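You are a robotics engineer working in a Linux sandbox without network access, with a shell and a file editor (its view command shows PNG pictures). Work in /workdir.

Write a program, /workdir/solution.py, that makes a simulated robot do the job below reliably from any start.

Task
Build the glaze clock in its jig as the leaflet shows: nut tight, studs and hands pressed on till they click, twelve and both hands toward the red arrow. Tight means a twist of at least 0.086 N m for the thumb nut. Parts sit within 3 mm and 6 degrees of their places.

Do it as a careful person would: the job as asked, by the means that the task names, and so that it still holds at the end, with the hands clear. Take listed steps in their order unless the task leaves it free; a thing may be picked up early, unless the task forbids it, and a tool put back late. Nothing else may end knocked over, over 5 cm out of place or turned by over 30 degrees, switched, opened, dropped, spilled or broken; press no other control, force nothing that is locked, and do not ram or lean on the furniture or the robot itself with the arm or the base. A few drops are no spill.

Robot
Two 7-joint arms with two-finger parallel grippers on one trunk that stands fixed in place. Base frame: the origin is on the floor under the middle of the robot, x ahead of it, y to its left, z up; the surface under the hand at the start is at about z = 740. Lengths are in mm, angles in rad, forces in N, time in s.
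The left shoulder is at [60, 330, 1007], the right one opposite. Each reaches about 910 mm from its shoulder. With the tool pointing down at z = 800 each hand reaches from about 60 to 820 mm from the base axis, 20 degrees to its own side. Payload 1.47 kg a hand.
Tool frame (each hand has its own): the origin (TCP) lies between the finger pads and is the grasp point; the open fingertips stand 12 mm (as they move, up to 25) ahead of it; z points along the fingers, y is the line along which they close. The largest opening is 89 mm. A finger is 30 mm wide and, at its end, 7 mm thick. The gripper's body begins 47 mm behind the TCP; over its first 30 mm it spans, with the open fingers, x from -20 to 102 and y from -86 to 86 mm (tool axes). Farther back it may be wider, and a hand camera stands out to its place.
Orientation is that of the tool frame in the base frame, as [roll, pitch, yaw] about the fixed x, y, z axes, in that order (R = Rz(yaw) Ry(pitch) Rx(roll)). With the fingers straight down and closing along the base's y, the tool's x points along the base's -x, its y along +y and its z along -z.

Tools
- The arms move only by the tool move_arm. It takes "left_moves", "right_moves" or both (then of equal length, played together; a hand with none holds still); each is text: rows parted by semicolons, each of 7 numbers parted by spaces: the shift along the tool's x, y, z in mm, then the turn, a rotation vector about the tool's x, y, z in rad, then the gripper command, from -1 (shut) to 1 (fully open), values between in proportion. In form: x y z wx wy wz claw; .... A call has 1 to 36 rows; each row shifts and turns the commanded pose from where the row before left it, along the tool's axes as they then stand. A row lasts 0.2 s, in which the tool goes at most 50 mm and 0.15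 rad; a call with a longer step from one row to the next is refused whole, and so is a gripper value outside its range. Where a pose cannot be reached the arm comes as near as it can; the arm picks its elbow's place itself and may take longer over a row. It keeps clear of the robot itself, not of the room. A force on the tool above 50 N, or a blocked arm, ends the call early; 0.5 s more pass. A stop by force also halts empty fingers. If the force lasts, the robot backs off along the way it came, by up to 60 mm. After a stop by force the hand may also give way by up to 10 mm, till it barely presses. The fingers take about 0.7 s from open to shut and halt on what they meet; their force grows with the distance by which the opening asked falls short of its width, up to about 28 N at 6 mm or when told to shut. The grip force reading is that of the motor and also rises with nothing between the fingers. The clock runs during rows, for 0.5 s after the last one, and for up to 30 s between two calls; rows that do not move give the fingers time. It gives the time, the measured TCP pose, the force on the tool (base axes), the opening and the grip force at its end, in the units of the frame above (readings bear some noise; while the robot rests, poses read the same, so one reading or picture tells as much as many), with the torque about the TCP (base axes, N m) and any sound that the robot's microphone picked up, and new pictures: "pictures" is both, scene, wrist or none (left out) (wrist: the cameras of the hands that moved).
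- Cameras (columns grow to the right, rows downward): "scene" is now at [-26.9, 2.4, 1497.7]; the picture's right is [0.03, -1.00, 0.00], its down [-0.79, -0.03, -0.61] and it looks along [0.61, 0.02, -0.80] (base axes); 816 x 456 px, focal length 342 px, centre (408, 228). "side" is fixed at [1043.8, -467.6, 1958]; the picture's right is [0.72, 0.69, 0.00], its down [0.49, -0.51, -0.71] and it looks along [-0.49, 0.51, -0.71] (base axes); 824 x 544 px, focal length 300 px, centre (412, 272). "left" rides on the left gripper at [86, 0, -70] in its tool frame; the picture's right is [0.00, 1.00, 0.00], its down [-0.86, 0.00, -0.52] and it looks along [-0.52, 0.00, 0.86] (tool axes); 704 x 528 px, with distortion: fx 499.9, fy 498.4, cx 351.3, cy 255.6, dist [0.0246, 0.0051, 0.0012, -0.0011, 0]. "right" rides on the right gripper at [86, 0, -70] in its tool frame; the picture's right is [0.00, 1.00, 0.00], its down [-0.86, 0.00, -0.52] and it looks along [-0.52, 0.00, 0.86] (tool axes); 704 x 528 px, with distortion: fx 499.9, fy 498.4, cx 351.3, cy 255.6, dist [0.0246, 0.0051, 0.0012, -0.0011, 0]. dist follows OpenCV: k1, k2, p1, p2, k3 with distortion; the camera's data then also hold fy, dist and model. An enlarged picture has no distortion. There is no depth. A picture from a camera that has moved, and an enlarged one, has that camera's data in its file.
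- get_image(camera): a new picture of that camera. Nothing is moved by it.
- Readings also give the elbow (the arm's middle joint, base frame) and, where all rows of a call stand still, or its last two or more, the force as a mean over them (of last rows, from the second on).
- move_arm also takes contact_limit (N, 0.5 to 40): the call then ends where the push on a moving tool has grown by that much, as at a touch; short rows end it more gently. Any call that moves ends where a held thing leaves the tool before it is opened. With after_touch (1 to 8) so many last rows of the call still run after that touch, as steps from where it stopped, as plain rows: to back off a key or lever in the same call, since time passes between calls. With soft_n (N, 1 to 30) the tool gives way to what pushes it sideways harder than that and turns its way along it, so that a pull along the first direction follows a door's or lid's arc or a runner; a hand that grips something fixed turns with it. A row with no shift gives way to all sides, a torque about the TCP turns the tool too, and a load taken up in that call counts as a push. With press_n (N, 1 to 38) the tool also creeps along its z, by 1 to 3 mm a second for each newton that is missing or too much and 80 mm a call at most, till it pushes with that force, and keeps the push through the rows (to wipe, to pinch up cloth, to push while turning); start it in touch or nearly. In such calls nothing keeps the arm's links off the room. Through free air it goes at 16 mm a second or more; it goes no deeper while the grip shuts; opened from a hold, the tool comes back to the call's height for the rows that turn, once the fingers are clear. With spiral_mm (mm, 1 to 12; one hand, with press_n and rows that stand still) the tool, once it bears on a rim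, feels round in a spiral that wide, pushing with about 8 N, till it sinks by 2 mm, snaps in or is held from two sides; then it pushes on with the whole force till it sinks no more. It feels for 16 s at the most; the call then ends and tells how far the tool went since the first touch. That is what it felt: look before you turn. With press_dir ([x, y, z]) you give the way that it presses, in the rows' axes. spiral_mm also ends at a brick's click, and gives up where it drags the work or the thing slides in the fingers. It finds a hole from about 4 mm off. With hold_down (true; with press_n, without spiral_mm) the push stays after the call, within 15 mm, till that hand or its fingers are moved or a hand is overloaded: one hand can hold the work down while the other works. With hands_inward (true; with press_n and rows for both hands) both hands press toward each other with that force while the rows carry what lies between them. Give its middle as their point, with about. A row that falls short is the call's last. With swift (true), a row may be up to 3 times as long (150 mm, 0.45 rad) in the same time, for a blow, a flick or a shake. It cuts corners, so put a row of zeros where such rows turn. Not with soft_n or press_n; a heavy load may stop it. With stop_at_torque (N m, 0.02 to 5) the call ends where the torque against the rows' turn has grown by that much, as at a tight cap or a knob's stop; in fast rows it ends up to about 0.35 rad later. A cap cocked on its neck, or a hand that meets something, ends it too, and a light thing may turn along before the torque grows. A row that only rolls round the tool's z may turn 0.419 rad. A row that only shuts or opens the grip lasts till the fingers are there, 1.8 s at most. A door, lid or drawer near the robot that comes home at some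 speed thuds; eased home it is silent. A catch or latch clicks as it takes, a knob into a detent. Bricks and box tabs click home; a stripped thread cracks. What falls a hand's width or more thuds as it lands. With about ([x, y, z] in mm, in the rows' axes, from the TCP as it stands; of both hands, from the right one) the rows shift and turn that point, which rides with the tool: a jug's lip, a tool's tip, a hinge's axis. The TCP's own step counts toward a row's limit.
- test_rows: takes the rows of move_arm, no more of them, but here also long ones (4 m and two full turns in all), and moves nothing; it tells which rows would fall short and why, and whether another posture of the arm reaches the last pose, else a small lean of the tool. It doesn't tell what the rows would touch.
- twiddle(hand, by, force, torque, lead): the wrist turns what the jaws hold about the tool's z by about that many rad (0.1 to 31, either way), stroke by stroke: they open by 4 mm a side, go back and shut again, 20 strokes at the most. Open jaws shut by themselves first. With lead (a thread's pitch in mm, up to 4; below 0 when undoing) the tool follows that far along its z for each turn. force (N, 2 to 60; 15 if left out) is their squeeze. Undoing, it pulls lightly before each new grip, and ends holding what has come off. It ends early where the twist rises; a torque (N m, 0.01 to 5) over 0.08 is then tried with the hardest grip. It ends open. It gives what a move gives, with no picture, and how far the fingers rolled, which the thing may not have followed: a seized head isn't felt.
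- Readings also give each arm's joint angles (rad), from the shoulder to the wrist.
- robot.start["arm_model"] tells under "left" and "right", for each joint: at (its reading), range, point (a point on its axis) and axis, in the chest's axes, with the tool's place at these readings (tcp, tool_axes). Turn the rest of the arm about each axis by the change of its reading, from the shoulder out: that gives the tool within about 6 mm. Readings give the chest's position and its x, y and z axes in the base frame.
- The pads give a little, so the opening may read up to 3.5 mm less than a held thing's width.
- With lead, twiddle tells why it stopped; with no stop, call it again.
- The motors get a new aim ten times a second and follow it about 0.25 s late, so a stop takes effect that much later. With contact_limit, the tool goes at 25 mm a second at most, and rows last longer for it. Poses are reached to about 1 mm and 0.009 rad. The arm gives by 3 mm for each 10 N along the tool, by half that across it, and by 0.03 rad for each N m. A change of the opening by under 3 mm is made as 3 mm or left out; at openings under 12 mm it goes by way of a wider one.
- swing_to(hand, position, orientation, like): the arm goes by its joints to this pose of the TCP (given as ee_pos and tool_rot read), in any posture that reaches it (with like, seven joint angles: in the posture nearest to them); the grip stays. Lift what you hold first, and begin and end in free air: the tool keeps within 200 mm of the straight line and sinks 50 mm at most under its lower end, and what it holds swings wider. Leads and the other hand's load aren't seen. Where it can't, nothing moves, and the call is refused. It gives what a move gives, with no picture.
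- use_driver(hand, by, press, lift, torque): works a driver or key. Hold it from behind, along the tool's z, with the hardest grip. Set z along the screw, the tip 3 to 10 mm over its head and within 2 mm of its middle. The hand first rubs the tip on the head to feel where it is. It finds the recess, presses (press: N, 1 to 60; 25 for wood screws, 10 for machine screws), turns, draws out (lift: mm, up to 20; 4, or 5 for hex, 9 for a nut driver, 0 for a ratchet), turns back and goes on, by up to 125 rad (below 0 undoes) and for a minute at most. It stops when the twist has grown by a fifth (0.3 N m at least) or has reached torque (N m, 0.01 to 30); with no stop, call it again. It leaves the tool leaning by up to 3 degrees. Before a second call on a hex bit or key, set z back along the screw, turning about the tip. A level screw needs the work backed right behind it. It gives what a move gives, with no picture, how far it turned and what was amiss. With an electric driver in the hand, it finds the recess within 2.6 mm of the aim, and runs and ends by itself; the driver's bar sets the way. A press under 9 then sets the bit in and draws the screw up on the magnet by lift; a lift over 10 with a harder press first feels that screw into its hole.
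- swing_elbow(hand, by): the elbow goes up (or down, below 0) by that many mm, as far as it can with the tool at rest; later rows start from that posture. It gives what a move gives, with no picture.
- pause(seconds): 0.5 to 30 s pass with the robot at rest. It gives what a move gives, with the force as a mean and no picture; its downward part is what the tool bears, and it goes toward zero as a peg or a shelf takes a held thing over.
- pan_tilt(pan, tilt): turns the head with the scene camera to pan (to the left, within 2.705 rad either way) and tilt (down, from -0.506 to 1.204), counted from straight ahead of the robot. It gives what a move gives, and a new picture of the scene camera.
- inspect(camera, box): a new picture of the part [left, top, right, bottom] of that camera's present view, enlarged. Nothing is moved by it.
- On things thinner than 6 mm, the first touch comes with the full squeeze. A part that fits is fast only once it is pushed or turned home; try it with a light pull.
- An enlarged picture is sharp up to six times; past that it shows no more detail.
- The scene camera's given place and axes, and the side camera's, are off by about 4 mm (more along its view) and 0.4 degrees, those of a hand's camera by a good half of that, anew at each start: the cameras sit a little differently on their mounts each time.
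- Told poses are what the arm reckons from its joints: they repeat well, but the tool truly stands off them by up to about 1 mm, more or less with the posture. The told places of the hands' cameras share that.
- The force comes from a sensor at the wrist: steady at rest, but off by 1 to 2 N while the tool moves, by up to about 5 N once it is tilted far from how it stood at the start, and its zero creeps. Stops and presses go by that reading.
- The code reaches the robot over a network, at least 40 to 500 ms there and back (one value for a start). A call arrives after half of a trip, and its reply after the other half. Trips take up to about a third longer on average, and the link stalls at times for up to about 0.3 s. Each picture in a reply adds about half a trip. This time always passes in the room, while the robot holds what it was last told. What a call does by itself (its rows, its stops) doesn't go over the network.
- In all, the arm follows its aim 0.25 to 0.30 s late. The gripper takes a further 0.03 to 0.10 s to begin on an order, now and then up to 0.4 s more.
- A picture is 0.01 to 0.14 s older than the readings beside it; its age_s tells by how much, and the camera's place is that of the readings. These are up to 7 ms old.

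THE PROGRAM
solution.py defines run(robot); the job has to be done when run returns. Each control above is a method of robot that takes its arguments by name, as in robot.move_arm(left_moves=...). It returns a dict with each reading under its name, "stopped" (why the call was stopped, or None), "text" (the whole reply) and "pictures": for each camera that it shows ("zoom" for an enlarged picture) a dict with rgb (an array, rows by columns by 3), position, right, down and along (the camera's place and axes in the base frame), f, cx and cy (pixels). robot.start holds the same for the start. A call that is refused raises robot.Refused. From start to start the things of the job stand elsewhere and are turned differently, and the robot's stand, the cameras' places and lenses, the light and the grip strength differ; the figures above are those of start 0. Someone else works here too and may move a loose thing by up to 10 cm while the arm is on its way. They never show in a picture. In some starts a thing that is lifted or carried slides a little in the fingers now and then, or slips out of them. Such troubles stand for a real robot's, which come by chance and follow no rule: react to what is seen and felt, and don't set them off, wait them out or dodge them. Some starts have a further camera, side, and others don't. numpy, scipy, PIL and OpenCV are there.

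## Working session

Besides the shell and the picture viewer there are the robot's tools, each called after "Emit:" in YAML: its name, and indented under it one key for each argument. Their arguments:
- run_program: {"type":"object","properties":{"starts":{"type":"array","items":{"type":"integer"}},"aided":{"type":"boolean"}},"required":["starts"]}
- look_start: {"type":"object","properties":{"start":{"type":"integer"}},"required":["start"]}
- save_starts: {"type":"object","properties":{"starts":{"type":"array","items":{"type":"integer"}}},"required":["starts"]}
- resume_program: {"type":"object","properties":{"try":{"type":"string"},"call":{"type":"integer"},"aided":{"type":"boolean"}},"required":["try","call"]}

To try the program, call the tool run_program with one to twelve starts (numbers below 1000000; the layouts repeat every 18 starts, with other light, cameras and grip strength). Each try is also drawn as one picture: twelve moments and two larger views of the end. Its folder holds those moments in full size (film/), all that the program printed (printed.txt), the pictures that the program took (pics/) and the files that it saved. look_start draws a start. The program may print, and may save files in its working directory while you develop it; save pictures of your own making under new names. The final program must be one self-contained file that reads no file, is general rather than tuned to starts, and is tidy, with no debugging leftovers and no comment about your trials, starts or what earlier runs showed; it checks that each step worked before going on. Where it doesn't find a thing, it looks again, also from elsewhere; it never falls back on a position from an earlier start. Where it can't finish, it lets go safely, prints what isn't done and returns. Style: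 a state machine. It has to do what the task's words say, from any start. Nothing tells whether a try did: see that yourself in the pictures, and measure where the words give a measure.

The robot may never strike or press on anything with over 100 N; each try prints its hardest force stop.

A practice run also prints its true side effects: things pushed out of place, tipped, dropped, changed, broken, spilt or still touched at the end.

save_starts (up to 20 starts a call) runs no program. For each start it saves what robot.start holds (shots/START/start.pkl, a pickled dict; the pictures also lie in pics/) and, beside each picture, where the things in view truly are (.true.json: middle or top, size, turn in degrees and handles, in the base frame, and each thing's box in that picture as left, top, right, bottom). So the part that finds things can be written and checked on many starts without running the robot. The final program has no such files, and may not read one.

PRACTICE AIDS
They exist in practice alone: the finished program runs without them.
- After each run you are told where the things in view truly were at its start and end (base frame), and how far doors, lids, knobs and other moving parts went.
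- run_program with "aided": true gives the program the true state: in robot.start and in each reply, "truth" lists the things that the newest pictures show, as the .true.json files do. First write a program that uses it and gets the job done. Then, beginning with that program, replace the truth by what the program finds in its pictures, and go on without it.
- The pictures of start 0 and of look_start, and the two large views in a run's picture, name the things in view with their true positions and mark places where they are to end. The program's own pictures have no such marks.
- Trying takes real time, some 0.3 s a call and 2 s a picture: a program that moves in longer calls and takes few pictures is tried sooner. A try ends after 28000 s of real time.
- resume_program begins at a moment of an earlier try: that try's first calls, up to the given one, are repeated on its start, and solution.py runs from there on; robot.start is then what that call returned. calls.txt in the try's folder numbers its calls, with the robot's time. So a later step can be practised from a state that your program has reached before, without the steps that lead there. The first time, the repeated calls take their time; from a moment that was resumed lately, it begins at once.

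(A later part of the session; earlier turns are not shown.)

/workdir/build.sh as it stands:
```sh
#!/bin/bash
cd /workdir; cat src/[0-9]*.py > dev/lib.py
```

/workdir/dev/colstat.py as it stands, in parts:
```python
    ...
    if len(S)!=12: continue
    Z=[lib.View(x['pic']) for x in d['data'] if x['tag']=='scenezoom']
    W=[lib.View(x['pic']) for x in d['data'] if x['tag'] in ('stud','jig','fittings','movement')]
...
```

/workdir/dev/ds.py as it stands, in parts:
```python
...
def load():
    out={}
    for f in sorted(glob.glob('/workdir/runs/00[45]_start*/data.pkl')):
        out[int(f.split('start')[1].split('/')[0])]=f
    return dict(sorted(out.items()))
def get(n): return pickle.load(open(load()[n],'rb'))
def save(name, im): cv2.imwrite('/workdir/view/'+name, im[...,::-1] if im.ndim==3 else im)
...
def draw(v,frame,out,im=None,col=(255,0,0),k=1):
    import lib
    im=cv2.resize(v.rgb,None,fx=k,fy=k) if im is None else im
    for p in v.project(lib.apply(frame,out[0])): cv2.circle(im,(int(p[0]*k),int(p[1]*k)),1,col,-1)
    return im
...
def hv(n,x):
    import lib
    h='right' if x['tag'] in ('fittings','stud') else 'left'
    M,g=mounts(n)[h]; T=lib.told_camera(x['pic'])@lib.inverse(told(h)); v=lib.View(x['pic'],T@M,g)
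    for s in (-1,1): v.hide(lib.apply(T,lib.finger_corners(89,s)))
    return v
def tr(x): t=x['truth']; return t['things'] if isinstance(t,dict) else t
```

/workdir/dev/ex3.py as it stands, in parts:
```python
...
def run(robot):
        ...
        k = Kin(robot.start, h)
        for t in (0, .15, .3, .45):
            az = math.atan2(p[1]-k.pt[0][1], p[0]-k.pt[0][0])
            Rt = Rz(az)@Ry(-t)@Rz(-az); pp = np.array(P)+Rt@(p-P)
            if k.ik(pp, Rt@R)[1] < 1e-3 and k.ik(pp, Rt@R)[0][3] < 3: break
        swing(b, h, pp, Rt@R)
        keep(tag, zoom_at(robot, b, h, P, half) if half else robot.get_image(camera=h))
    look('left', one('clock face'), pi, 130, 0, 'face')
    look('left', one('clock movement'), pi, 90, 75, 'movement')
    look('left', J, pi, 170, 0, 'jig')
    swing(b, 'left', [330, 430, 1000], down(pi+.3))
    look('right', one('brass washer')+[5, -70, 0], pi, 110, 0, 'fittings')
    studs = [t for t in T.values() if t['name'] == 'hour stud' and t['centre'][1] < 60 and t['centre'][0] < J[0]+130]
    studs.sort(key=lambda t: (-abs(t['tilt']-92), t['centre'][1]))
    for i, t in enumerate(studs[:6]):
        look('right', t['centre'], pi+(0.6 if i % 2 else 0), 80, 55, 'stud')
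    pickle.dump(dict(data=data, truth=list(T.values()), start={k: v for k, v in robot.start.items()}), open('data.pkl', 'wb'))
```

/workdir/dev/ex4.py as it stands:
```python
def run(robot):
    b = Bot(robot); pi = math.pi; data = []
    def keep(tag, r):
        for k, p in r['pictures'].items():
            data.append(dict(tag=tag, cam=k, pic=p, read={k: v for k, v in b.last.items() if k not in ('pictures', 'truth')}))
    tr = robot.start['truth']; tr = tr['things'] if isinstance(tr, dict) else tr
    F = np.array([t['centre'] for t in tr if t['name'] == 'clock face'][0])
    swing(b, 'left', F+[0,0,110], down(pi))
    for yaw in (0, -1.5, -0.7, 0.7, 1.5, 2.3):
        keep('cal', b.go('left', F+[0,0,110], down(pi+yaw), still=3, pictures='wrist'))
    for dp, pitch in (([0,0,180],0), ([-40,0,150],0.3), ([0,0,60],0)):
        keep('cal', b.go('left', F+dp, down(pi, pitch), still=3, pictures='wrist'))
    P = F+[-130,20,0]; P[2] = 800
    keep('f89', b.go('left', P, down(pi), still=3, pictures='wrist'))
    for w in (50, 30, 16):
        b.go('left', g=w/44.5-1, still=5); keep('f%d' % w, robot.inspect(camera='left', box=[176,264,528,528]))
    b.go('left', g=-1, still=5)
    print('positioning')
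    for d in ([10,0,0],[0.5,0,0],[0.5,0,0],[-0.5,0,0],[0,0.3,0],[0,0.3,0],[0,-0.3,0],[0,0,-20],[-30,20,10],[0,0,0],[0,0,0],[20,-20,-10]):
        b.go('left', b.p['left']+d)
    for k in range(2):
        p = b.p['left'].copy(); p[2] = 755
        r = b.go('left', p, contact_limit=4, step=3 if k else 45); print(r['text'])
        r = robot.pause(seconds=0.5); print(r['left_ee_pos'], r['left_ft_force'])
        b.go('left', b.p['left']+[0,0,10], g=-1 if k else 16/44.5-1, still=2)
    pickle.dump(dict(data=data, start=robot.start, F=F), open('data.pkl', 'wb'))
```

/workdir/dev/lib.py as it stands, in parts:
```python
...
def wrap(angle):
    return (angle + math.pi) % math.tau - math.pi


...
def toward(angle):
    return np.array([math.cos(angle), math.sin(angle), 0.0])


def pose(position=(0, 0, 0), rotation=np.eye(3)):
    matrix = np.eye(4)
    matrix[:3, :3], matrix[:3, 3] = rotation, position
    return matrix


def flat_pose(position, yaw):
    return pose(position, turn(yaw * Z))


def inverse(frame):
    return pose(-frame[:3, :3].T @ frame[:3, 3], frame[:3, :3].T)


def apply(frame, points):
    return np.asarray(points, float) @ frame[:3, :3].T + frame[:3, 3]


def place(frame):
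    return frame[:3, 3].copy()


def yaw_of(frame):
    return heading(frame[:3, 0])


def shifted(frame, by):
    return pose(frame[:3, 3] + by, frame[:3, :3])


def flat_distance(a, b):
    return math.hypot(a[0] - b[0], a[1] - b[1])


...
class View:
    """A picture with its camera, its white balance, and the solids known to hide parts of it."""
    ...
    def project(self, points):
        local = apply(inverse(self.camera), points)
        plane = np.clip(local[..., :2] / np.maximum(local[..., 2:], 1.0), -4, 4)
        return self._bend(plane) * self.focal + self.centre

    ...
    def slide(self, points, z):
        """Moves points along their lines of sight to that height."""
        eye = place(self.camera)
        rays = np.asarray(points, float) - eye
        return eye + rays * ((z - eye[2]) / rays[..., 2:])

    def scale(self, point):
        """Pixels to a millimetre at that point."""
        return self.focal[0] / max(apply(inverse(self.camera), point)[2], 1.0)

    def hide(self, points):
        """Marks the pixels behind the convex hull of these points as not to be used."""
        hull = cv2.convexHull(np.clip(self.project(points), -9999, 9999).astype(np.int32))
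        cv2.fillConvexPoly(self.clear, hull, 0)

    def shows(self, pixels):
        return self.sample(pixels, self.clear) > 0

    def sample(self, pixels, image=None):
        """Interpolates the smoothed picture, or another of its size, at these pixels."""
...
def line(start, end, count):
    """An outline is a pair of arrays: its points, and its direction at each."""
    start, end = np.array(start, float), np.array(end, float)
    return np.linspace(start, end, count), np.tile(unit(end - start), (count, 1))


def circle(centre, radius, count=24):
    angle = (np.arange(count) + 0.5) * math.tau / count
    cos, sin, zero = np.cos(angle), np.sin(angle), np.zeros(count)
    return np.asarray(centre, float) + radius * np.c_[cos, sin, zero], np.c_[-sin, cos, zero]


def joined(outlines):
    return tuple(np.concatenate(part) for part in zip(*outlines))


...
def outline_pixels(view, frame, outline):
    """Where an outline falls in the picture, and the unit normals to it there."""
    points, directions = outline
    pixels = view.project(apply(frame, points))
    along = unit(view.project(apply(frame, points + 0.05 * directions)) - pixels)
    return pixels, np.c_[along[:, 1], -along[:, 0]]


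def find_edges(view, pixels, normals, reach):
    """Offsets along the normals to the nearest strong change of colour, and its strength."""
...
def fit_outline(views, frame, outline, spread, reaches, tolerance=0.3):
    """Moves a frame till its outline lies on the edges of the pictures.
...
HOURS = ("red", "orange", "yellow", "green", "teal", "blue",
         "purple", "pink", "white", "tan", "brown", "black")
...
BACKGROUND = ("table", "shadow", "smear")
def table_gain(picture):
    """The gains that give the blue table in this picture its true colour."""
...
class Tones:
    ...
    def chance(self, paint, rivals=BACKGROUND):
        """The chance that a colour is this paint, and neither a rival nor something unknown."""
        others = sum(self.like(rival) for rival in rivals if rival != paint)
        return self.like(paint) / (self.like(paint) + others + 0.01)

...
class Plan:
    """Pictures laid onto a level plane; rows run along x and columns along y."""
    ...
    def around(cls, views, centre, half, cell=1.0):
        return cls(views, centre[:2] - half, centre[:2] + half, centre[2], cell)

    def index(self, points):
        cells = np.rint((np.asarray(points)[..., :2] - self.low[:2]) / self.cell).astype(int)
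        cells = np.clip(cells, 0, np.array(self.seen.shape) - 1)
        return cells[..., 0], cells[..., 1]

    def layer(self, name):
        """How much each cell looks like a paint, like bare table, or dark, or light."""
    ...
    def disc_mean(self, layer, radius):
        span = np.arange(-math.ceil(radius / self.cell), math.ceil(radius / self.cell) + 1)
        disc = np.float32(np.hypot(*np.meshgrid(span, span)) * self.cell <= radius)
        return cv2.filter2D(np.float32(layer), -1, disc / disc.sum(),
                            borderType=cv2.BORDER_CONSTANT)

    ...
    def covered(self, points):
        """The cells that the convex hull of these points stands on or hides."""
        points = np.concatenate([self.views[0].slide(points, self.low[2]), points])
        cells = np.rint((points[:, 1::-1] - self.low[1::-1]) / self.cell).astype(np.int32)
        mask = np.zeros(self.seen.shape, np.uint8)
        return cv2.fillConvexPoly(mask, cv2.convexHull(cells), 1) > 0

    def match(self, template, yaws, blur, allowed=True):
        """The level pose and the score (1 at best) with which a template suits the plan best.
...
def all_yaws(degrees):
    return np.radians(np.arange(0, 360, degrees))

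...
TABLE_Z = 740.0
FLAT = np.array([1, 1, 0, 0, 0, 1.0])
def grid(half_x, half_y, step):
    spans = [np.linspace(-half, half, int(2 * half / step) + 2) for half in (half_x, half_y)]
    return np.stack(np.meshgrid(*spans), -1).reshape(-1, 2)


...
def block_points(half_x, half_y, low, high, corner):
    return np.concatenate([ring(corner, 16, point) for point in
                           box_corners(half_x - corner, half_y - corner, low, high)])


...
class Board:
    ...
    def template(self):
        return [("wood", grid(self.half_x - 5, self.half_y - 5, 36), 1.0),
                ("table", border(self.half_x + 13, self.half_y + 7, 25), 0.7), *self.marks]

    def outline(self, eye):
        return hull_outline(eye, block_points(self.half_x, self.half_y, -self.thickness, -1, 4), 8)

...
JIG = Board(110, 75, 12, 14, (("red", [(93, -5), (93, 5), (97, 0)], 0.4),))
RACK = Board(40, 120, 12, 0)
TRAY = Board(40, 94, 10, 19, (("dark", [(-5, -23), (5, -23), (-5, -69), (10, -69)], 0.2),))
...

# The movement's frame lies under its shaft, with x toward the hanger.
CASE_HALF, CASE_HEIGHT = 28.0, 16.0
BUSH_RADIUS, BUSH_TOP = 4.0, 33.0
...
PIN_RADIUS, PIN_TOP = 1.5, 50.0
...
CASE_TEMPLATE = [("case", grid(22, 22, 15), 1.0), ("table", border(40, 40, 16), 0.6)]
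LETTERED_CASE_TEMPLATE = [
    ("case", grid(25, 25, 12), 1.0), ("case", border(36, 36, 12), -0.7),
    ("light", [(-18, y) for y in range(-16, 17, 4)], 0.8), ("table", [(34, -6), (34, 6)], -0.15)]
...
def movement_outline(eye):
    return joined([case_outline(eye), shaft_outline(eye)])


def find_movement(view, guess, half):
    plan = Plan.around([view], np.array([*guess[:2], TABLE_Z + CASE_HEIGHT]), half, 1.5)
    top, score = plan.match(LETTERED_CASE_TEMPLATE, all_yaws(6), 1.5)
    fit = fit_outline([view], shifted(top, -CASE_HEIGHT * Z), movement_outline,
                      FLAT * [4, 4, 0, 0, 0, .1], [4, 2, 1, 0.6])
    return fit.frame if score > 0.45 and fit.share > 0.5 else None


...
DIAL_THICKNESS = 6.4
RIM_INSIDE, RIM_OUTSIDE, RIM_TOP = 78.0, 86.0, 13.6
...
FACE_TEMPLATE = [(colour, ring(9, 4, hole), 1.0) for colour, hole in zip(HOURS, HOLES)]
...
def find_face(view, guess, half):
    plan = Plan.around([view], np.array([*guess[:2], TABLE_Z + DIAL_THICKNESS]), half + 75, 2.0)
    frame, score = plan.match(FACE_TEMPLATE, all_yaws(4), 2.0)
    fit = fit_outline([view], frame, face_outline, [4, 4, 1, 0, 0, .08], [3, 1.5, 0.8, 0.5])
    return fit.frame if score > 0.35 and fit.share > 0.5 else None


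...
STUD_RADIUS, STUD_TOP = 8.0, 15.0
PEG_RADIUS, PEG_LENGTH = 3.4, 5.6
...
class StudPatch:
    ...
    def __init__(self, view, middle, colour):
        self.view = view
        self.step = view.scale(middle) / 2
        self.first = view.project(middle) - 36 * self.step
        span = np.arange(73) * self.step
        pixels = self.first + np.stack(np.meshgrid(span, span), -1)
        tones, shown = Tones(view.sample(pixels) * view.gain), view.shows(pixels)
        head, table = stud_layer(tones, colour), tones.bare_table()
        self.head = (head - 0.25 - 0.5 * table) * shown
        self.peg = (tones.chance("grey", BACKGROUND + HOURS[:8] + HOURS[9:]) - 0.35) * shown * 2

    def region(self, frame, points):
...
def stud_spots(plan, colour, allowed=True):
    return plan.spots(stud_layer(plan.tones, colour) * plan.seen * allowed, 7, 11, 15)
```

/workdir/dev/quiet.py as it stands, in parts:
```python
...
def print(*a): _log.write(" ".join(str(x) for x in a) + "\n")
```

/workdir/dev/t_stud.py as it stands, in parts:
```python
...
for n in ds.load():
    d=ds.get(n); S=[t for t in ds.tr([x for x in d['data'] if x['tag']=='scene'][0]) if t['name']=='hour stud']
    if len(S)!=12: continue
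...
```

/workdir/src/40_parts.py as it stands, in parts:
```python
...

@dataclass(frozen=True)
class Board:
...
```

View /workdir/view/a.png

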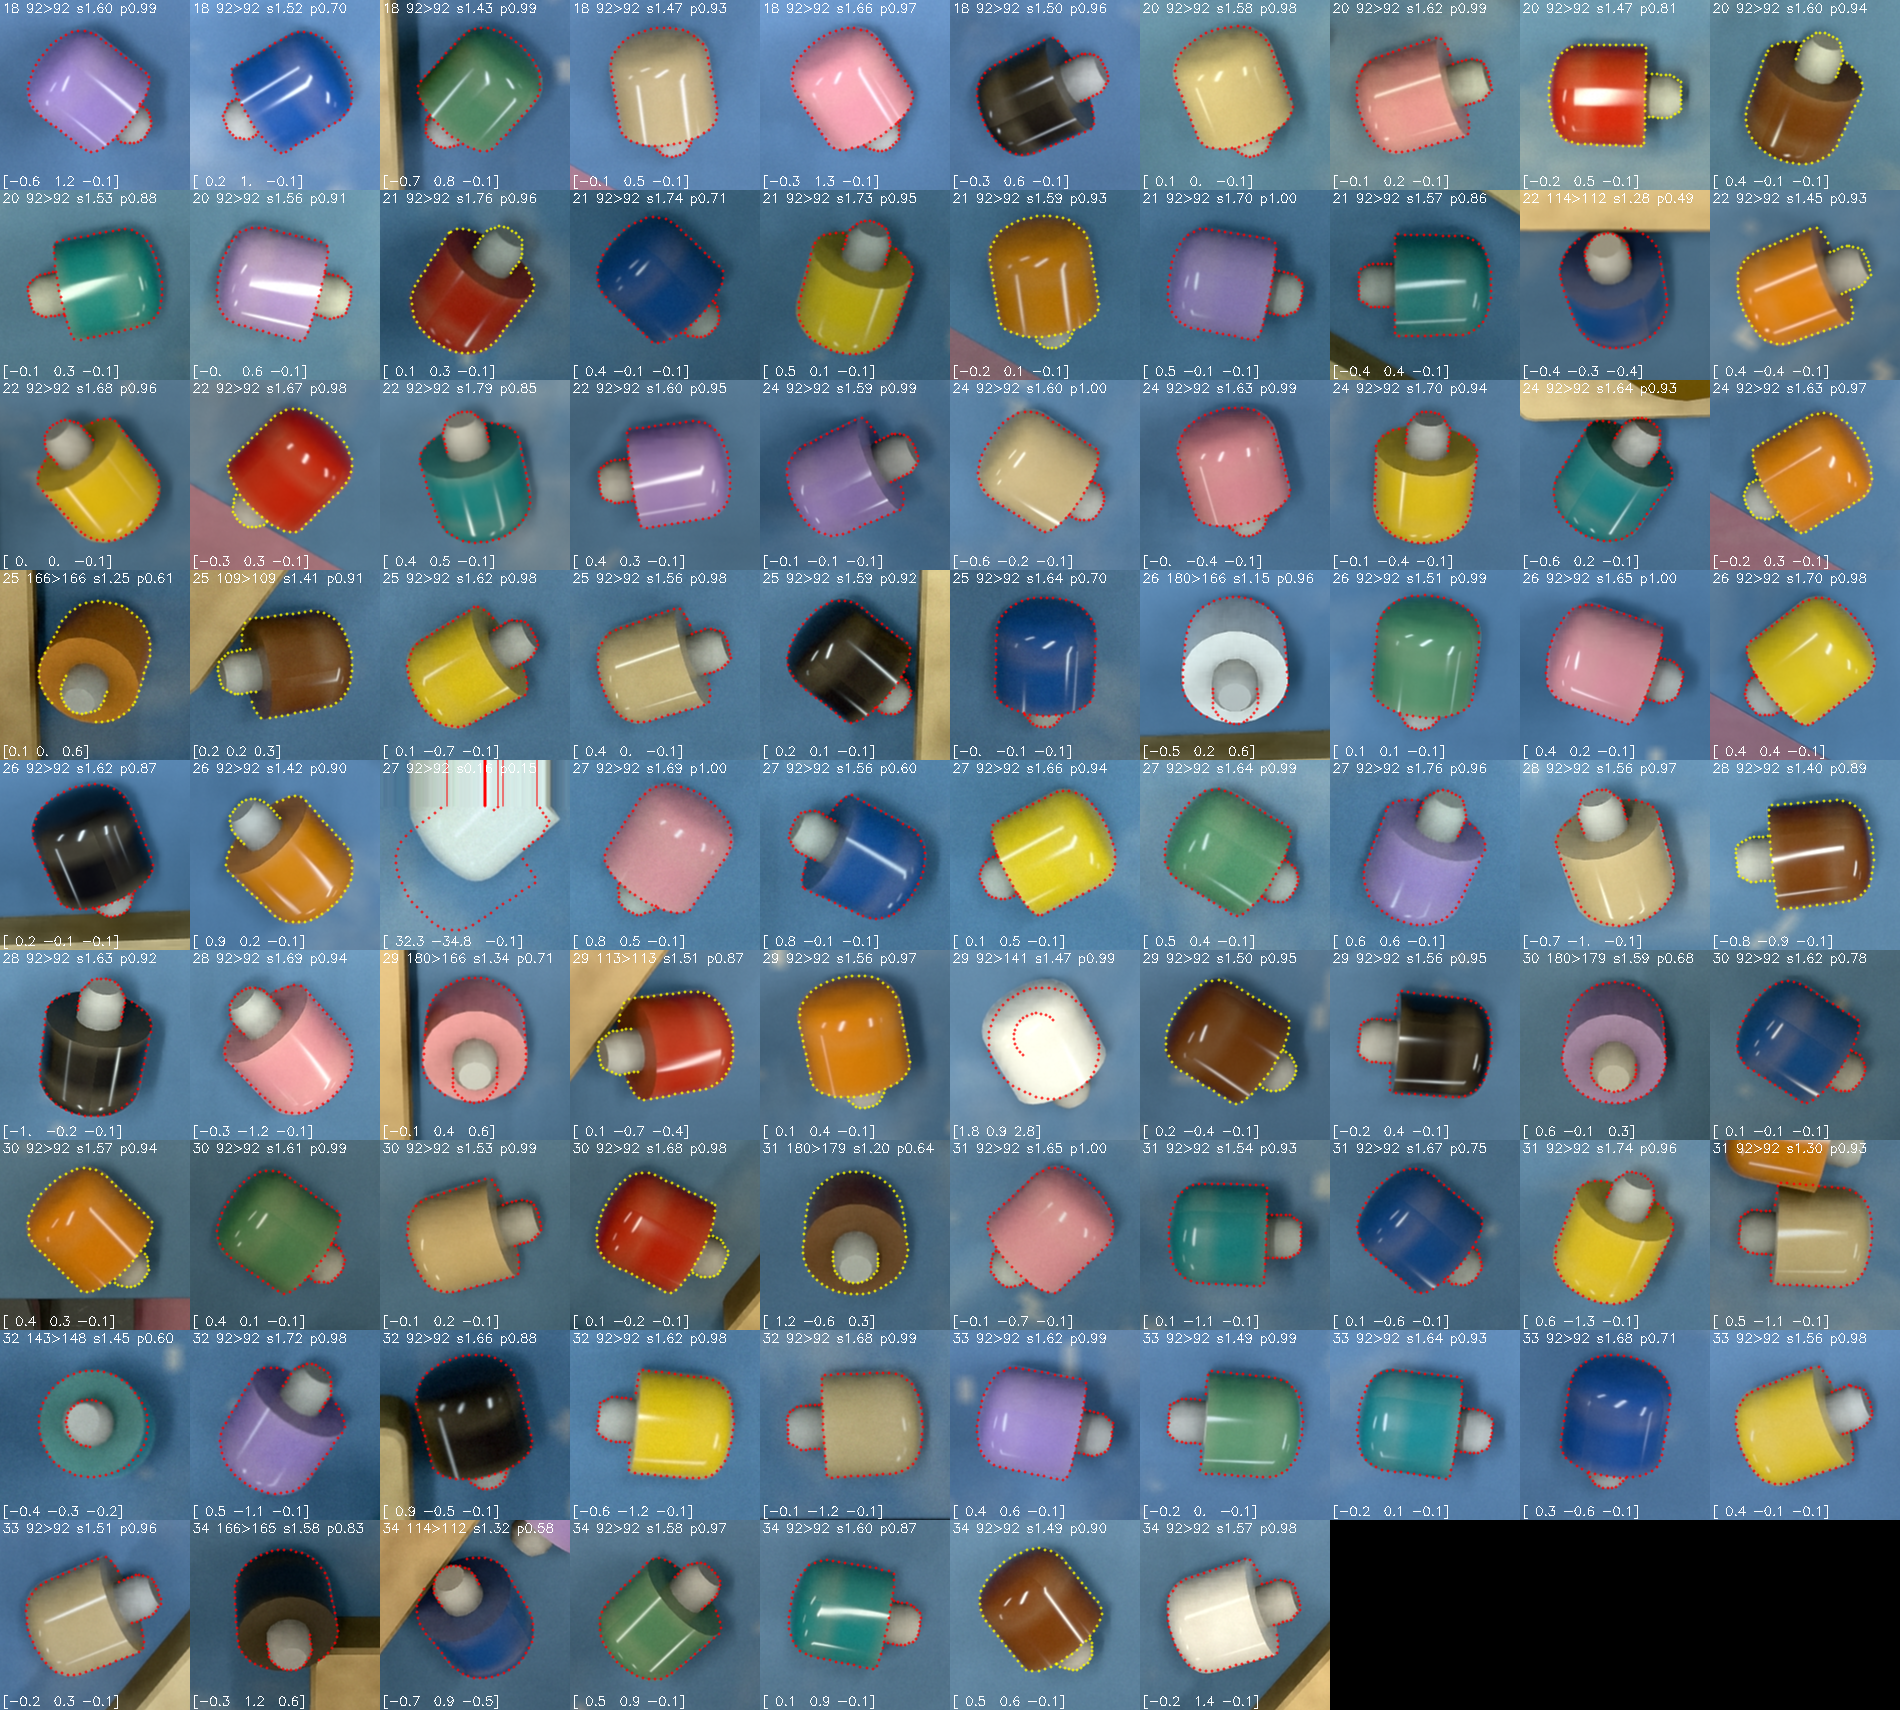

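```bash
cd /workdir; python - <<'E'
s=open('src/40_parts.py').read()
s=s.replace('''        self.peg = (tones.chance("grey", BACKGROUND + HOURS[:8] + HOURS[9:]) - 0.35) * shown * 2
''','''        grey = tones.chance("grey", BACKGROUND + tuple(c for c in HOURS if c != "white"))
        self.peg = self.head if colour == "white" else 2 * (grey - 0.35) * shown
''')
open('src/40_parts.py','w').write(s)
E
cat > src/50_bench.py <<'E'

# --------------------------------------------------------------------------
# What lies where on the bench
# --------------------------------------------------------------------------

WORK_LOW, WORK_HIGH = np.array([-250.0, -545.0]), np.array([230.0, 545.0])   # from the jig


@dataclass
class Solid:
    """A prism with rounded corners along the z of its frame; a cylinder is one, too."""
    frame: np.ndarray
    half_x: float
    half_y: float
    corner: float
    low: float
    high: float

    def distance(self, points):
        local = apply(inverse(self.frame), points)
        x = np.abs(local[..., 0]) - self.half_x + self.corner
        y = np.abs(local[..., 1]) - self.half_y + self.corner
        across = (np.hypot(np.maximum(x, 0), np.maximum(y, 0))
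                  + np.minimum(np.maximum(x, y), 0) - self.corner)
        along = np.maximum(local[..., 2] - self.high, self.low - local[..., 2])
        return (np.hypot(np.maximum(across, 0), np.maximum(along, 0))
                + np.minimum(np.maximum(across, along), 0))

    def hull(self, margin=0.0):
        return apply(self.frame, block_points(self.half_x + margin, self.half_y + margin,
                                              self.low, self.high, self.corner + margin))


def cylinder(frame, radius, low, high):
    return Solid(frame, radius, radius, radius, low, high)


def board_solid(board, frame):
    return Solid(frame, board.half_x, board.half_y, 4, -board.thickness, 0)


def movement_solids(frame):
    return [Solid(frame, CASE_HALF, CASE_HALF, 6, 0, CASE_HEIGHT),
            Solid(frame @ pose(37 * X), 9, 10, 0, 0, 3), cylinder(frame, BUSH_RADIUS, 0, PIN_TOP)]


def face_solid(frame):
    return cylinder(frame, RIM_OUTSIDE, -DIAL_THICKNESS, RIM_TOP)


def stud_solids(frame):
    return [cylinder(frame, STUD_RADIUS, 0, STUD_TOP - 1),
            cylinder(frame, PEG_RADIUS, -PEG_LENGTH, 0)]


class Leaflets:
    """The tall cards behind the work, by the ground that they cover or hide."""

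    def __init__(self, plan, taken):
        free = cv2.morphologyEx(np.uint8((plan.layer("table") > 0.5) | taken), cv2.MORPH_OPEN,
                                np.ones((5, 5), np.uint8))
        _, labels, stats, _ = cv2.connectedComponentsWithStats(free)
        table = labels == 1 + stats[1:, cv2.CC_STAT_AREA].argmax()
        beyond = np.cumsum(table[::-1], axis=0)[::-1] == 0
        beyond[:len(beyond) // 2] = False
        beyond = cv2.morphologyEx(np.uint8(beyond), cv2.MORPH_OPEN, np.ones((1, 19), np.uint8))
        self.plan = plan
        self.depth = plan.cell * (cv2.distanceTransform(beyond, cv2.DIST_L2, 5)
                                  - cv2.distanceTransform(1 - beyond, cv2.DIST_L2, 5))

    def distance(self, points):
        """They lean, so something high may come a little way over their feet."""
        lean = np.clip((points[..., 2] - TABLE_Z) / 2.3, 0, 30)
        outside = np.maximum(points[..., 0] - self.plan.points[-1, 0, 0], 0)
        return lean - self.depth[self.plan.index(points)] - outside


def scene_tiles(view, low, high, columns, rows):
    """Boxes of the scene picture that together show this part of the table."""
    boxes = []
    for x0, x1 in zip(*[np.linspace(low[0], high[0], rows + 1)[i:] for i in (0, 1)]):
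        corners = view.project([(x, y, TABLE_Z + up) for x in (x0, x1) for y in (low[1], high[1])
                                for up in (0, 20)])
        (left, top), (right, bottom) = np.clip([corners.min(0), corners.max(0)], 0, view.size)
        edges = np.linspace(left, right, columns + 1)
        for first, last in zip(edges, edges[1:]):
            width = max(last - first + 6, (bottom - top + 4) * view.size[0] / view.size[1])
            half = np.minimum(width * view.size / view.size[0], view.size) / 2
            middle = np.clip([(first + last) / 2, (top + bottom) / 2], half, view.size - half)
            boxes.append([int(value) for value in (*(middle - half), *(middle + half))])
    return boxes


def find_board(plan, board, yaws, allowed=True):
    frame, score = plan.match(board.template(), yaws, 4, allowed)
    frame = pose(plan.views[0].slide(place(frame), TABLE_Z + board.thickness), frame[:3, :3])
    fit = fit_outline(plan.views, frame, board.outline, FLAT * [8, 8, 0, 0, 0, .12], [10, 6, 3, 2],
                      tolerance=1.0)
    return fit.frame if score > 0.6 else None


def find_studs(plan, hours, allowed):
    """Gives each of these hours the spot that suits its colour best, and no spot to two."""
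    table_near = plan.disc_mean(plan.layer("table"), 24) > 0.12
    scores = {hour: stud_spots(plan, HOURS[hour], allowed) * table_near for hour in hours}
    peaks = [peak for score in scores.values() for peak in plan.peaks(score, 4, 14)]
    spots = []
    for point, _ in sorted(peaks, key=lambda peak: -peak[1]):
        if all(flat_distance(point, spot) > 11 for spot in spots):
            spots.append(point)
    near = np.ones((5, 5), np.uint8)
    merit = np.array([cv2.dilate(score, near)[plan.index(spots)] for score in scores.values()])
    rows, columns = linear_sum_assignment(-np.log(np.maximum(merit, 0) + 0.05))
    return {hours[row]: (spots[column], merit[row, column]) for row, column in zip(rows, columns)}

E
./build.sh; cd dev; cat > t_surv.py <<'E'
import ds, lib, numpy as np, cv2, math, time, sys
from lib import *
np.set_printoptions(precision=1,suppress=True,linewidth=170)
ims=[]
for n in ds.load():
    t0=time.time()
    d=ds.get(n); sc=[x for x in d['data'] if x['tag']=='scene'][0]; T=ds.tr(sc)
    S=[t for t in T if t['name']=='hour stud']
    Z_=[x['pic'] for x in d['data'] if x['tag']=='scenezoom']
    g=table_gain(sc['pic']); ov=View(sc['pic'],None,g)
    jig=find_board(Plan([ov],(200,-700),(1000,700),752,5),JIG,all_yaws(15))
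    g=np.median([table_gain(p) for p in Z_],0); V=[View(p,None,g) for p in Z_]
    lo,hi=jig[:2,3]+WORK_LOW,jig[:2,3]+WORK_HIGH
    P=Plan(V,lo,hi,750,4); ok=np.ones(P.seen.shape,bool); F={}
    for b in (JIG,RACK,TRAY):
        F[b]=find_board(P,b,all_yaws(10),ok); ok&=~P.covered(apply(F[b],b.corners(25)))
    raw={b:F[b].copy() for b in F}
    w={x['tag']:ds.hv(n,x) for x in d['data'] if x['tag'] in ('jig','fittings','face','movement')}
    fj=fit_outline([w['jig']],F[JIG],jig_outline,[8,8,0,0,0,.03],[12,6,3,1.5,.8],.5); F[JIG]=fj.frame
    ft=fit_outline([w['fittings']],F[TRAY],TRAY.outline,[8,8,0,0,0,.03],[12,6,3,1.5,.8],.5); F[TRAY]=ft.frame
    def both(eye):
        o=[]
        for b in (JIG,TRAY):
            G=inverse(F[JIG])@F[b]; p,dd=b.outline(apply(inverse(G),eye)); o.append((apply(G,p),dd@G[:3,:3].T))
        return joined(o)
    fc=fit_outline(V,raw[JIG],both,[6,6,6,.007,.007,.007],[6,4,2,1],.6)
    C=F[JIG]@inverse(fc.frame)
    for v in V: v.camera=C@v.camera
    F[RACK]=fit_outline(V,C@F[RACK],RACK.outline,[4,4,0,0,0,.03],[5,2,1]).frame
    P=Plan(V,lo,hi,746,3)
    taken=np.zeros(P.seen.shape,bool)
    for b in F: taken|=P.covered(board_solid(b,F[b]).hull())
    face,fs=P.match(FACE_TEMPLATE,all_yaws(6),2.5,~taken)
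    taken|=P.covered(face_solid(face).hull())
    P=Plan(V,lo,hi,754,3)
    mv,ms=P.match(CASE_TEMPLATE,np.radians(np.arange(0,90,10)),3,~taken); mv=pose((*mv[:2,3],740),mv[:3,:3])
    P=Plan(V,lo,hi,748,1.5); taken=np.zeros(P.seen.shape,bool)
    for s in [board_solid(b,F[b]) for b in F]+[face_solid(face)]+movement_solids(mv)[::2]: taken|=P.covered(s.hull(1))
    P0=Plan(V,lo,hi,741,2); tk0=np.zeros(P0.seen.shape,bool)
    for s in [board_solid(b,F[b]) for b in F]+[face_solid(face)]: tk0|=P0.covered(s.hull(1))
    L=Leaflets(P0,tk0)
    st=find_studs(P,list(range(12)),~taken&(L.distance(P.points)>-12))
    tf=[t for t in T if t['name']=='clock face'][0]; tm=[t for t in T if t['name']=='clock movement'][0]
    print(n,'jig',F[JIG][:2,3],'%.2f %.2f %.2f %.2f'%(math.degrees(yaw_of(F[JIG])),fj.share,ft.share,fc.share),'face',place(face)[:2]-tf['centre'][:2],round(math.degrees(wrap(yaw_of(face)-math.radians(tf['yaw']+90)))),'%.2f'%fs,'mv',(place(mv)+9*toward(math.radians(tm['yaw']+90)))[:2]-tm['centre'][:2],'%.2f'%ms,'t %.1f'%(time.time()-t0))
    if len(S)==12: print('   ',np.array([flat_distance(st[k][0],S[k]['centre']) for k in range(12)]),np.array([st[k][1] for k in range(12)]))
    f=find_face(w['face'],place(face),40); m=find_movement(w['movement'],place(mv),70)
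    print('    wrist',None if f is None else (place(f)-tf['centre'],round(math.degrees(wrap(yaw_of(f)-math.radians(tf['yaw']+90))),1)),None if m is None else ((place(m)+9*m[:3,0])[:2]-tm['centre'][:2],round(math.degrees(wrap(yaw_of(m)-math.radians(tm['yaw']+90))),1)))
    im=np.zeros(P0.seen.shape+(3,),np.uint8)
    for v in V[::-1]:
        px=v.project(P0.points); mk=v.shows(px); im[mk]=v.sample(px[mk],v.rgb)
    im[np.abs(L.depth)<2.5]=(255,0,0)
    for k in st: cv2.circle(im,tuple(int(a) for a in P0.index(st[k][0])[::-1]),9,(255,0,255))
    ims.append(im[::-1,::-1])
ds.save('a.png',ds.grid(ims,3))
E
python t_surv.py
```

```text
Traceback (most recent call last):
  File "/workdir/dev/t_surv.py", line 16, in <module>
    F[b]=find_board(P,b,all_yaws(10),ok); ok&=~P.covered(apply(F[b],b.corners(25)))
    ~^^^
  File "<string>", line 26, in __hash__
TypeError: unhashable type: 'list'
```

View /workdir/view/a.png

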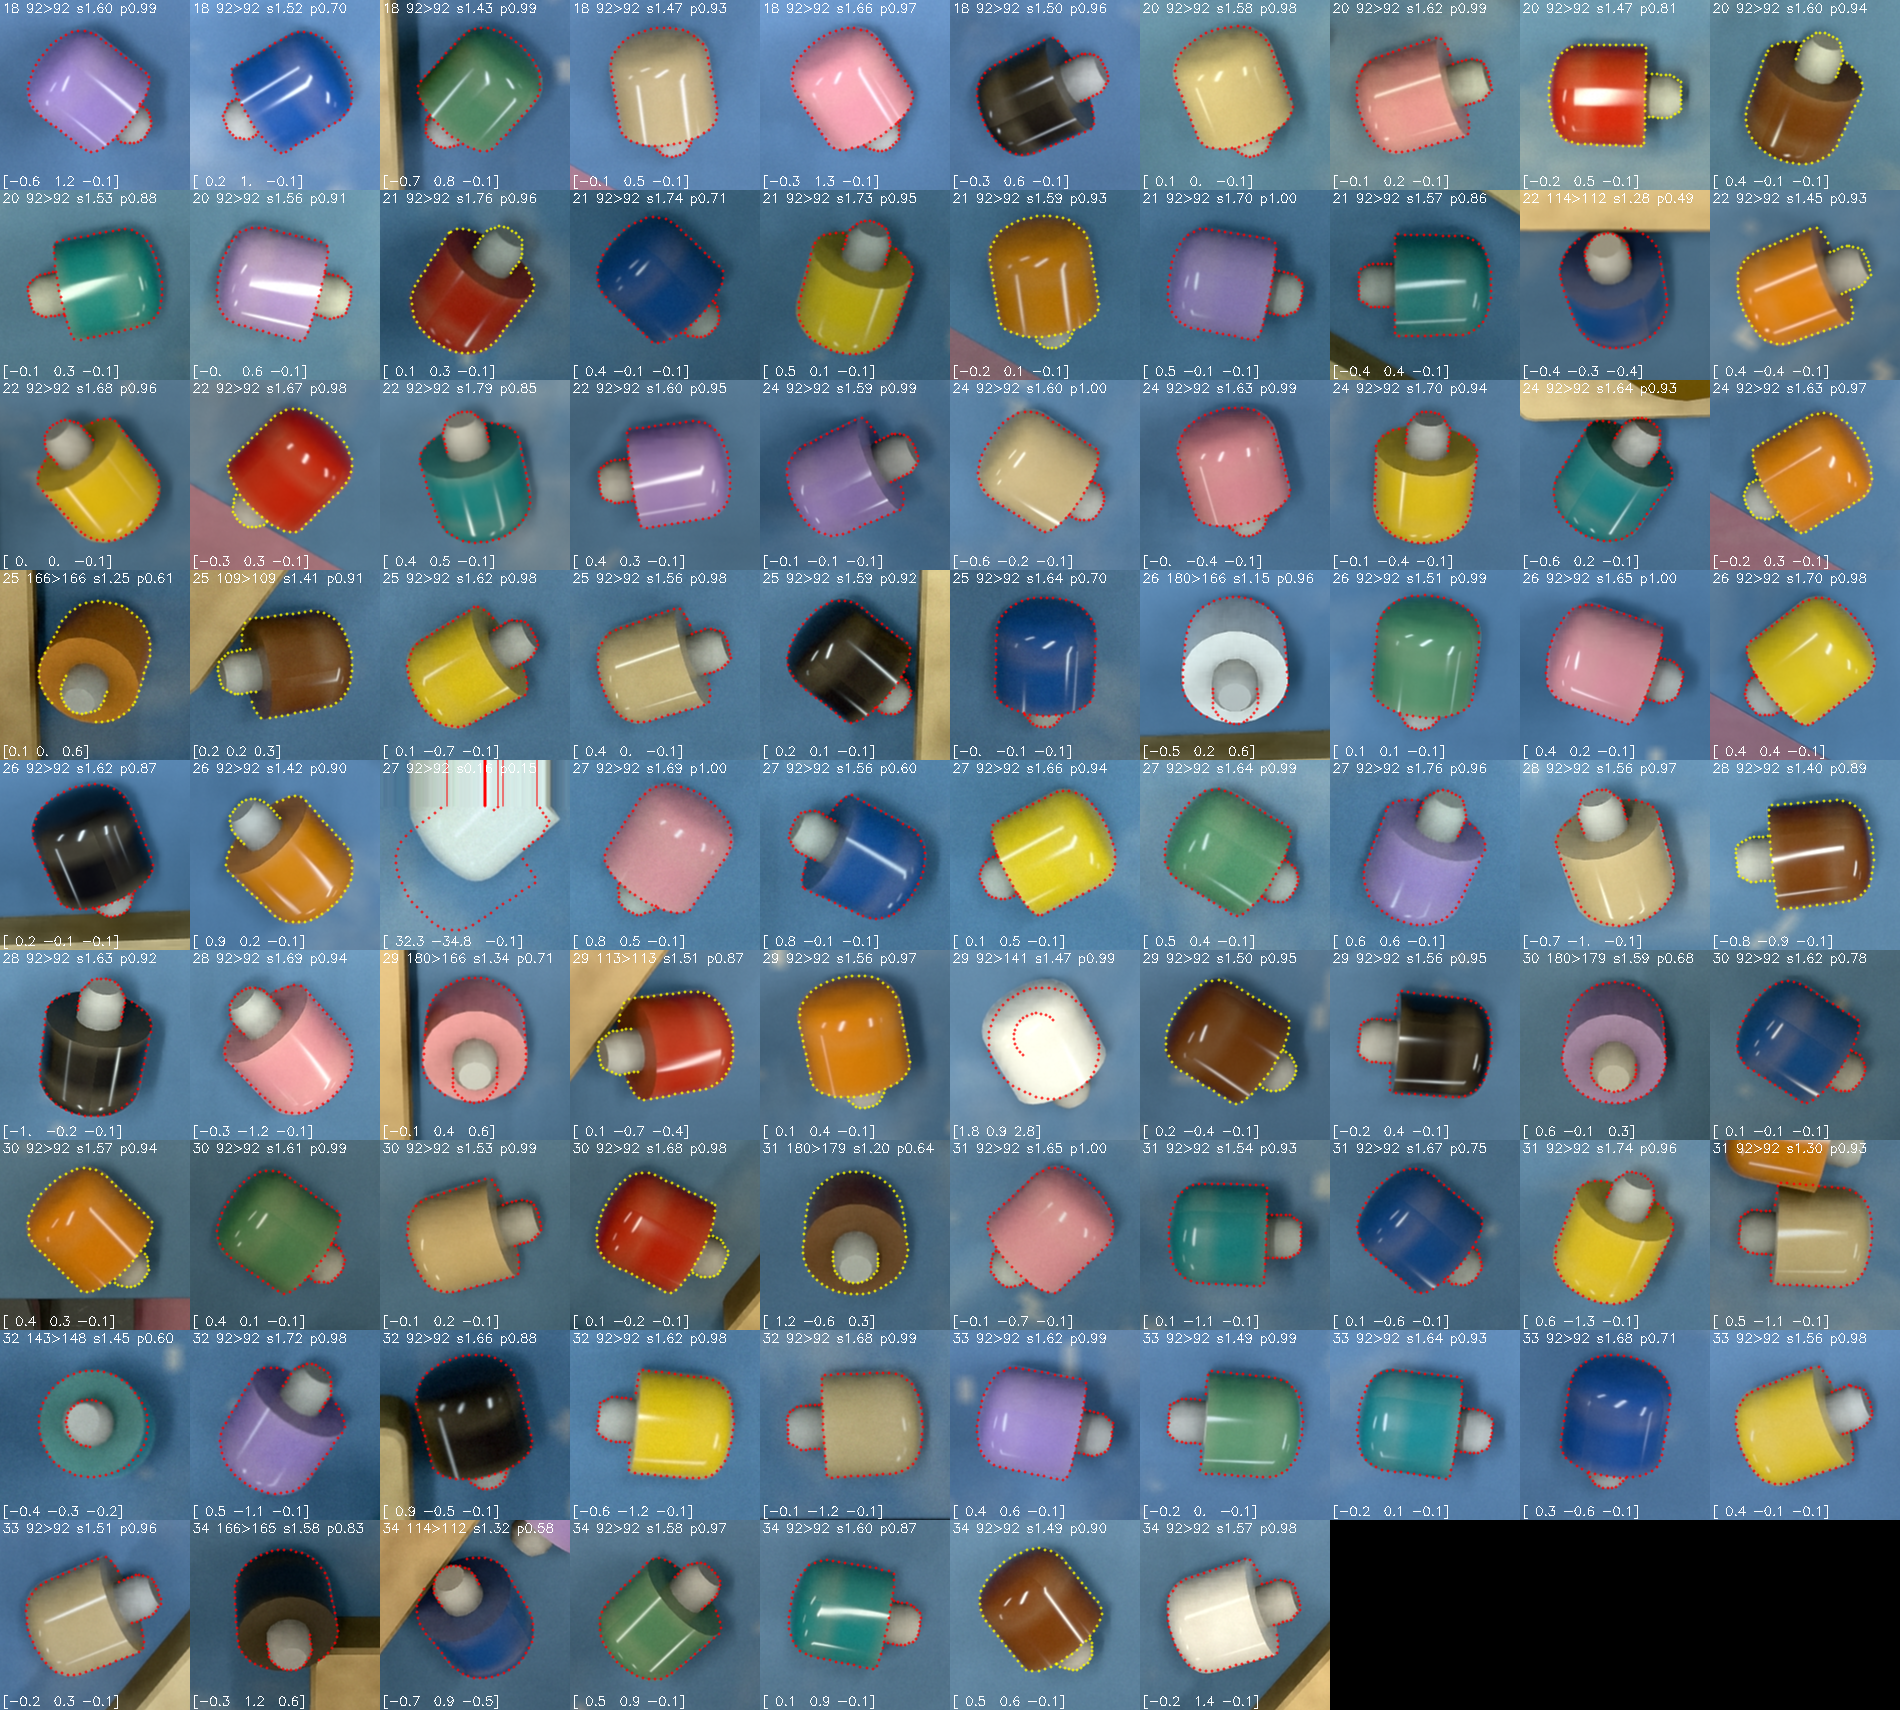

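```bash
cd /workdir; sed -i 's/@dataclass(frozen=True)/@dataclass(eq=False)/' src/40_parts.py; ./build.sh; cd dev; python t_surv.py
```

```text
18 jig [615.   0.] -0.07 0.84 0.54 0.90 face [0.9 1.6] -1 0.73 mv [-2.4  2. ] 0.87 t 1.1
    [  5.    3.6   3.7 788.4   3.6   2.    4.3   4.9   2.5   3.6   0.5   3.5] [0.9 0.9 0.9 0.6 0.9 0.8 0.9 0.9 0.9 0.9 0.9 0.8]
    wrist (array([ 0.3,  0.4, -3.3]), -0.4) None
19 jig [665. 100.] 0.09 0.80 0.51 0.91 face [2.4 1.7] 1 0.75 mv [-5.2 -3.1] 0.94 t 1.0
    wrist (array([-0.3,  0.2, -3.5]), 0.1) None
20 jig [480.6  49.3] 0.04 0.44 0.51 0.64 face [17.8  0.3] -1 0.72 mv [14.6  0.1] 0.88 t 1.0
    [13.8 21.8 13.3 16.3 14.9 21.3 15.4 10.8 20.  17.3 13.8 17.3] [1.  0.6 0.9 0.9 0.9 0.7 0.9 0.8 0.9 0.9 0.9 0.9]
    wrist (array([-0.4, -0.3, -3.4]), 0.4) None
21 jig [563.4  -0.2] 0.06 0.82 0.52 0.67 face [-8.9 -1. ] 3 0.69 mv [-15.8  -1.2] 0.93 t 1.0
    [ 5.8  4.9  6.5  6.9  5.9  2.9  6.   6.9  7.3  6.4  4.9 10.4] [0.7 0.9 0.9 0.9 0.8 0.6 1.  1.  1.  0.9 0.9 0.8]
    wrist (array([-1. , -0.1, -3.7]), -0.0) (array([-0.7, -0.4]), 0.5)
22 jig [664.   99.5] 0.05 0.81 0.51 0.92 face [-1.5  1.3] 2 0.76 mv [-7.1 -1.7] 0.93 t 1.0
    [2.1 2.7 4.  2.5 3.7 1.6 4.8 7.6 1.2 1.3 1.2 9. ] [0.9 0.9 0.9 0.9 0.8 0.7 0.9 0.8 0.9 0.9 0.9 0.9]
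    wrist (array([-0.7,  0.1, -3.3]), 0.2) None
24 jig [456.4  49.4] 0.07 0.60 0.51 0.77 face [-2.5 -1.3] -2 0.70 mv [-6.1 -3.4] 0.93 t 0.9
    [2.3 2.7 3.1 0.5 3.5 5.5 0.3 3.2 0.6 1.8 0.7 4.1] [0.8 0.8 1.  0.9 0.9 0.8 0.9 0.9 1.  0.9 0.9 0.8]
    wrist (array([-0.6, -0.3, -3.1]), 0.5) (array([-0.9,  0. ]), 0.5)
25 jig [514.7  48.6] -0.04 0.79 0.51 0.96 face [2.4 0.6] 2 0.72 mv [-2.1  0.4] 0.93 t 1.0
    [3.3 1.9 2.1 4.9 5.8 3.1 2.6 2.9 4.  1.1 4.5 2.3] [0.8 0.6 1.  0.9 0.8 0.6 0.9 1.  0.9 0.9 0.9 0.8]
    wrist (array([ 0. , -1.6, -3.9]), 0.2) None
26 jig [666.2  98.8] 0.05 0.78 0.51 0.68 face [-8.  -0.3] -1 0.72 mv [-14.5  -0. ] 0.92 t 1.0
    [  4.6   6.7   4.1 873.1   8.    8.    5.    3.    4.1   6.3   1.7   3.7] [0.9 0.9 0.9 0.7 0.9 0.7 0.9 1.  0.8 0.9 0.8 1. ]
    wrist (array([ 1.3, -0.5, -3.9]), 0.4) None
27 jig [564.1  49.6] 0.07 0.81 0.51 0.84 face [-1.9 -0.2] 1 0.76 mv [-9.7 -2.4] 0.90 t 1.0
    [2.8 0.2 3.5 2.8 3.6 4.8 1.5 3.6 0.7 1.3 6.2 3.7] [0.9 0.9 0.9 0.9 0.8 0.6 1.  0.9 0.9 0.9 0.9 0.9]
    wrist (array([-1.3, -0.8, -4. ]), -0.2) None
28 jig [564.3  49.7] 0.29 0.78 0.55 0.57 face [-11.6  -1.3] 3 0.58 mv [-16.6   0.8] 0.91 t 1.0
    [ 7.6  2.   2.2  3.1  7.4  5.2  1.2  5.6  7.3  5.3 10.1  5.2] [0.8 0.6 0.9 0.9 0.9 0.6 0.9 1.  0.7 0.8 0.8 0.8]
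    wrist (array([-0.7,  0.1, -3.9]), -0.2) None
29 jig [514.9  50.3] -0.08 0.83 0.51 0.89 face [2.6 0.3] -1 0.74 mv [-7.4  0.3] 0.93 t 1.0
    [ 4.5  5.7  2.4  3.2  3.3 10.4  3.9  1.8  1.8  3.3  3.   2.9] [0.9 0.7 1.  0.9 0.8 0.4 1.  0.7 0.9 0.8 0.9 0.9]
    wrist (array([ 0. ,  0.4, -4.1]), -0.3) None
30 jig [664.8  47.7] -0.29 0.74 0.50 0.54 face [-10.9  -3.8] -2 0.67 mv [-14.8  -2.8] 0.91 t 1.0
    [  7.5   3.4   9.9   4.5  11.6   1.9   4.9   6.4   8.8   6.  531.   18.4] [0.9 0.8 0.9 0.9 0.8 0.5 0.7 0.9 0.9 0.9 0.6 0.8]
    wrist (array([ 1.2, -1.6, -3.5]), -0.1) None
31 jig [565.  100.2] 0.08 0.81 0.52 0.78 face [-0.7  0.6] 0 0.80 mv [-9.8 -0.2] 0.92 t 1.0
    [  3.4   2.    1.3   3.9   1.4   2.2   0.9 232.8   6.    4.1   1.3   8.2] [1.  0.8 0.9 0.9 0.9 0.6 1.  0.1 0.8 0.9 0.6 0.8]
    wrist (array([ 0.2, -0.4, -3.4]), 0.2) None
32 jig [633.8 199.5] 0.10 0.41 0.51 0.64 face [14.8  2.1] -1 0.73 mv [ 0.5 -0.8] 0.91 t 1.0
    [19.8 16.3 16.5 15.8 19.  28.2 21.5 28.  14.2 12.3 24.4 31. ] [0.9 0.9 0.9 0.9 0.8 0.6 0.9 0.9 0.9 0.9 0.9 0.8]
    wrist (array([-0.2, -0.1, -3.4]), -0.6) None
33 jig [614.9  48.9] -0.10 0.81 0.52 0.66 face [ 4.8 -0.5] 0 0.63 mv [-4.1 -1.5] 0.87 t 1.0
    [  3.    5.4   0.9   5.2   2.7   7.3 362.8   1.6 191.3 674.2   2.    2.4] [0.9 0.4 0.8 0.9 0.9 0.6 0.  0.8 0.7 0.6 0.9 0.9]
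    wrist (array([ 0.9, -0.3, -3.3]), -0.1) None
34 jig [559.7  -0.1] 0.02 0.61 0.52 0.61 face [-1.2 -1.4] -2 0.72 mv [-5.4 -0.3] 0.93 t 1.0
    [4.5 4.  1.3 2.1 5.2 3.4 4.4 1.3 2.3 3.  4.9 2.4] [0.8 0.8 1.  1.  0.9 0.7 1.  1.  1.  0.9 0.8 0.8]
    wrist (array([ 1.3,  0.7, -4. ]), -0.3) None
```

```bash
cd /workdir/dev; cat > t_dbg.py <<'E'
import ds, lib, numpy as np, cv2, math, time, sys
from lib import *
np.set_printoptions(precision=2,suppress=True,linewidth=170)
def sides(v,F,hx,hy,z):
    o=[]
    for a,b in (((hx,-hy+10,z),(hx,hy-10,z)),((-hx,hy-10,z),(-hx,-hy+10,z)),((hx-10,hy,z),(-hx+10,hy,z)),((-hx+10,-hy,z),(hx-10,-hy,z))):
        p,nn=outline_pixels(v,F,line(a,b,30)); k=v.shows(p)
        if k.sum()<5: o.append(np.nan); continue
        s=v.scale(apply(F,a)); off,st=find_edges(v,p[k],nn[k],3*s); o.append(np.median(off)/s)
    return np.array(o)
ims=[]
for n in list(ds.load())[:8]:
    d=ds.get(n); w={x['tag']:ds.hv(n,x) for x in d['data'] if x['tag'] in ('jig','fittings','face','movement')}
    T=d['truth']; t=[t for t in T if t['name']=='brass washer'][0]; a=math.radians(t['yaw']+90)
    F=flat_pose([*t['centre'][:2],750],a)@pose((20,-69,0))
    tm=[t for t in T if t['name']=='clock movement'][0]
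    plan = Plan.around([w['movement']], np.array([*tm['centre'][:2], 756]), 70, 1.5)
    top, score = plan.match(LETTERED_CASE_TEMPLATE, all_yaws(6), 1.5)
    fit = fit_outline([w['movement']], shifted(top, -CASE_HEIGHT * Z), movement_outline, FLAT * [4, 4, 0, 0, 0, .1], [4, 2, 1, 0.6])
    print(n,sides(w['fittings'],F,40,94,0),'mv',score,fit.share,round(math.degrees(wrap(yaw_of(fit.frame)-math.radians(tm['yaw']+90))),1))
    if len(ims)<4:
        v=w['fittings']; ims.append(ds.draw(v,F,TRAY.outline(apply(inverse(F),place(v.camera)))))
        v=w['movement']; F=fit.frame; ims.append(ds.draw(v,F,movement_outline(apply(inverse(F),place(v.camera)))))
ds.save('b.png',ds.grid(ims,2))
E
python t_dbg.py
```

```text
18 [-0.36  0.55 -1.26  0.09] mv 0.6536574959754944 0.1743119266055046 122.8
19 [ 0.68 -0.15 -0.17 -0.89] mv 0.6121571063995361 0.06593406593406594 147.5
20 [ 0.34 -0.03 -1.14  0.09] mv 0.6511250734329224 0.2268041237113402 89.8
21 [-0.45  0.41 -0.83 -0.67] mv 0.6079832911491394 0.3113207547169811 0.7
22 [ 0.22  0.07 -0.19 -0.87] mv 0.6055883169174194 0.10810810810810811 175.4
24 [ 0.59 -0.36 -0.95 -0.34] mv 0.579630970954895 0.9906542056074766 0.5
25 [-0.6   0.74 -0.45 -0.77] mv 0.7066825032234192 0.1588785046728972 92.0
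26 [-1.08  1.41 -0.36 -0.46] mv 0.5992469787597656 0.18556701030927836 90.5
```

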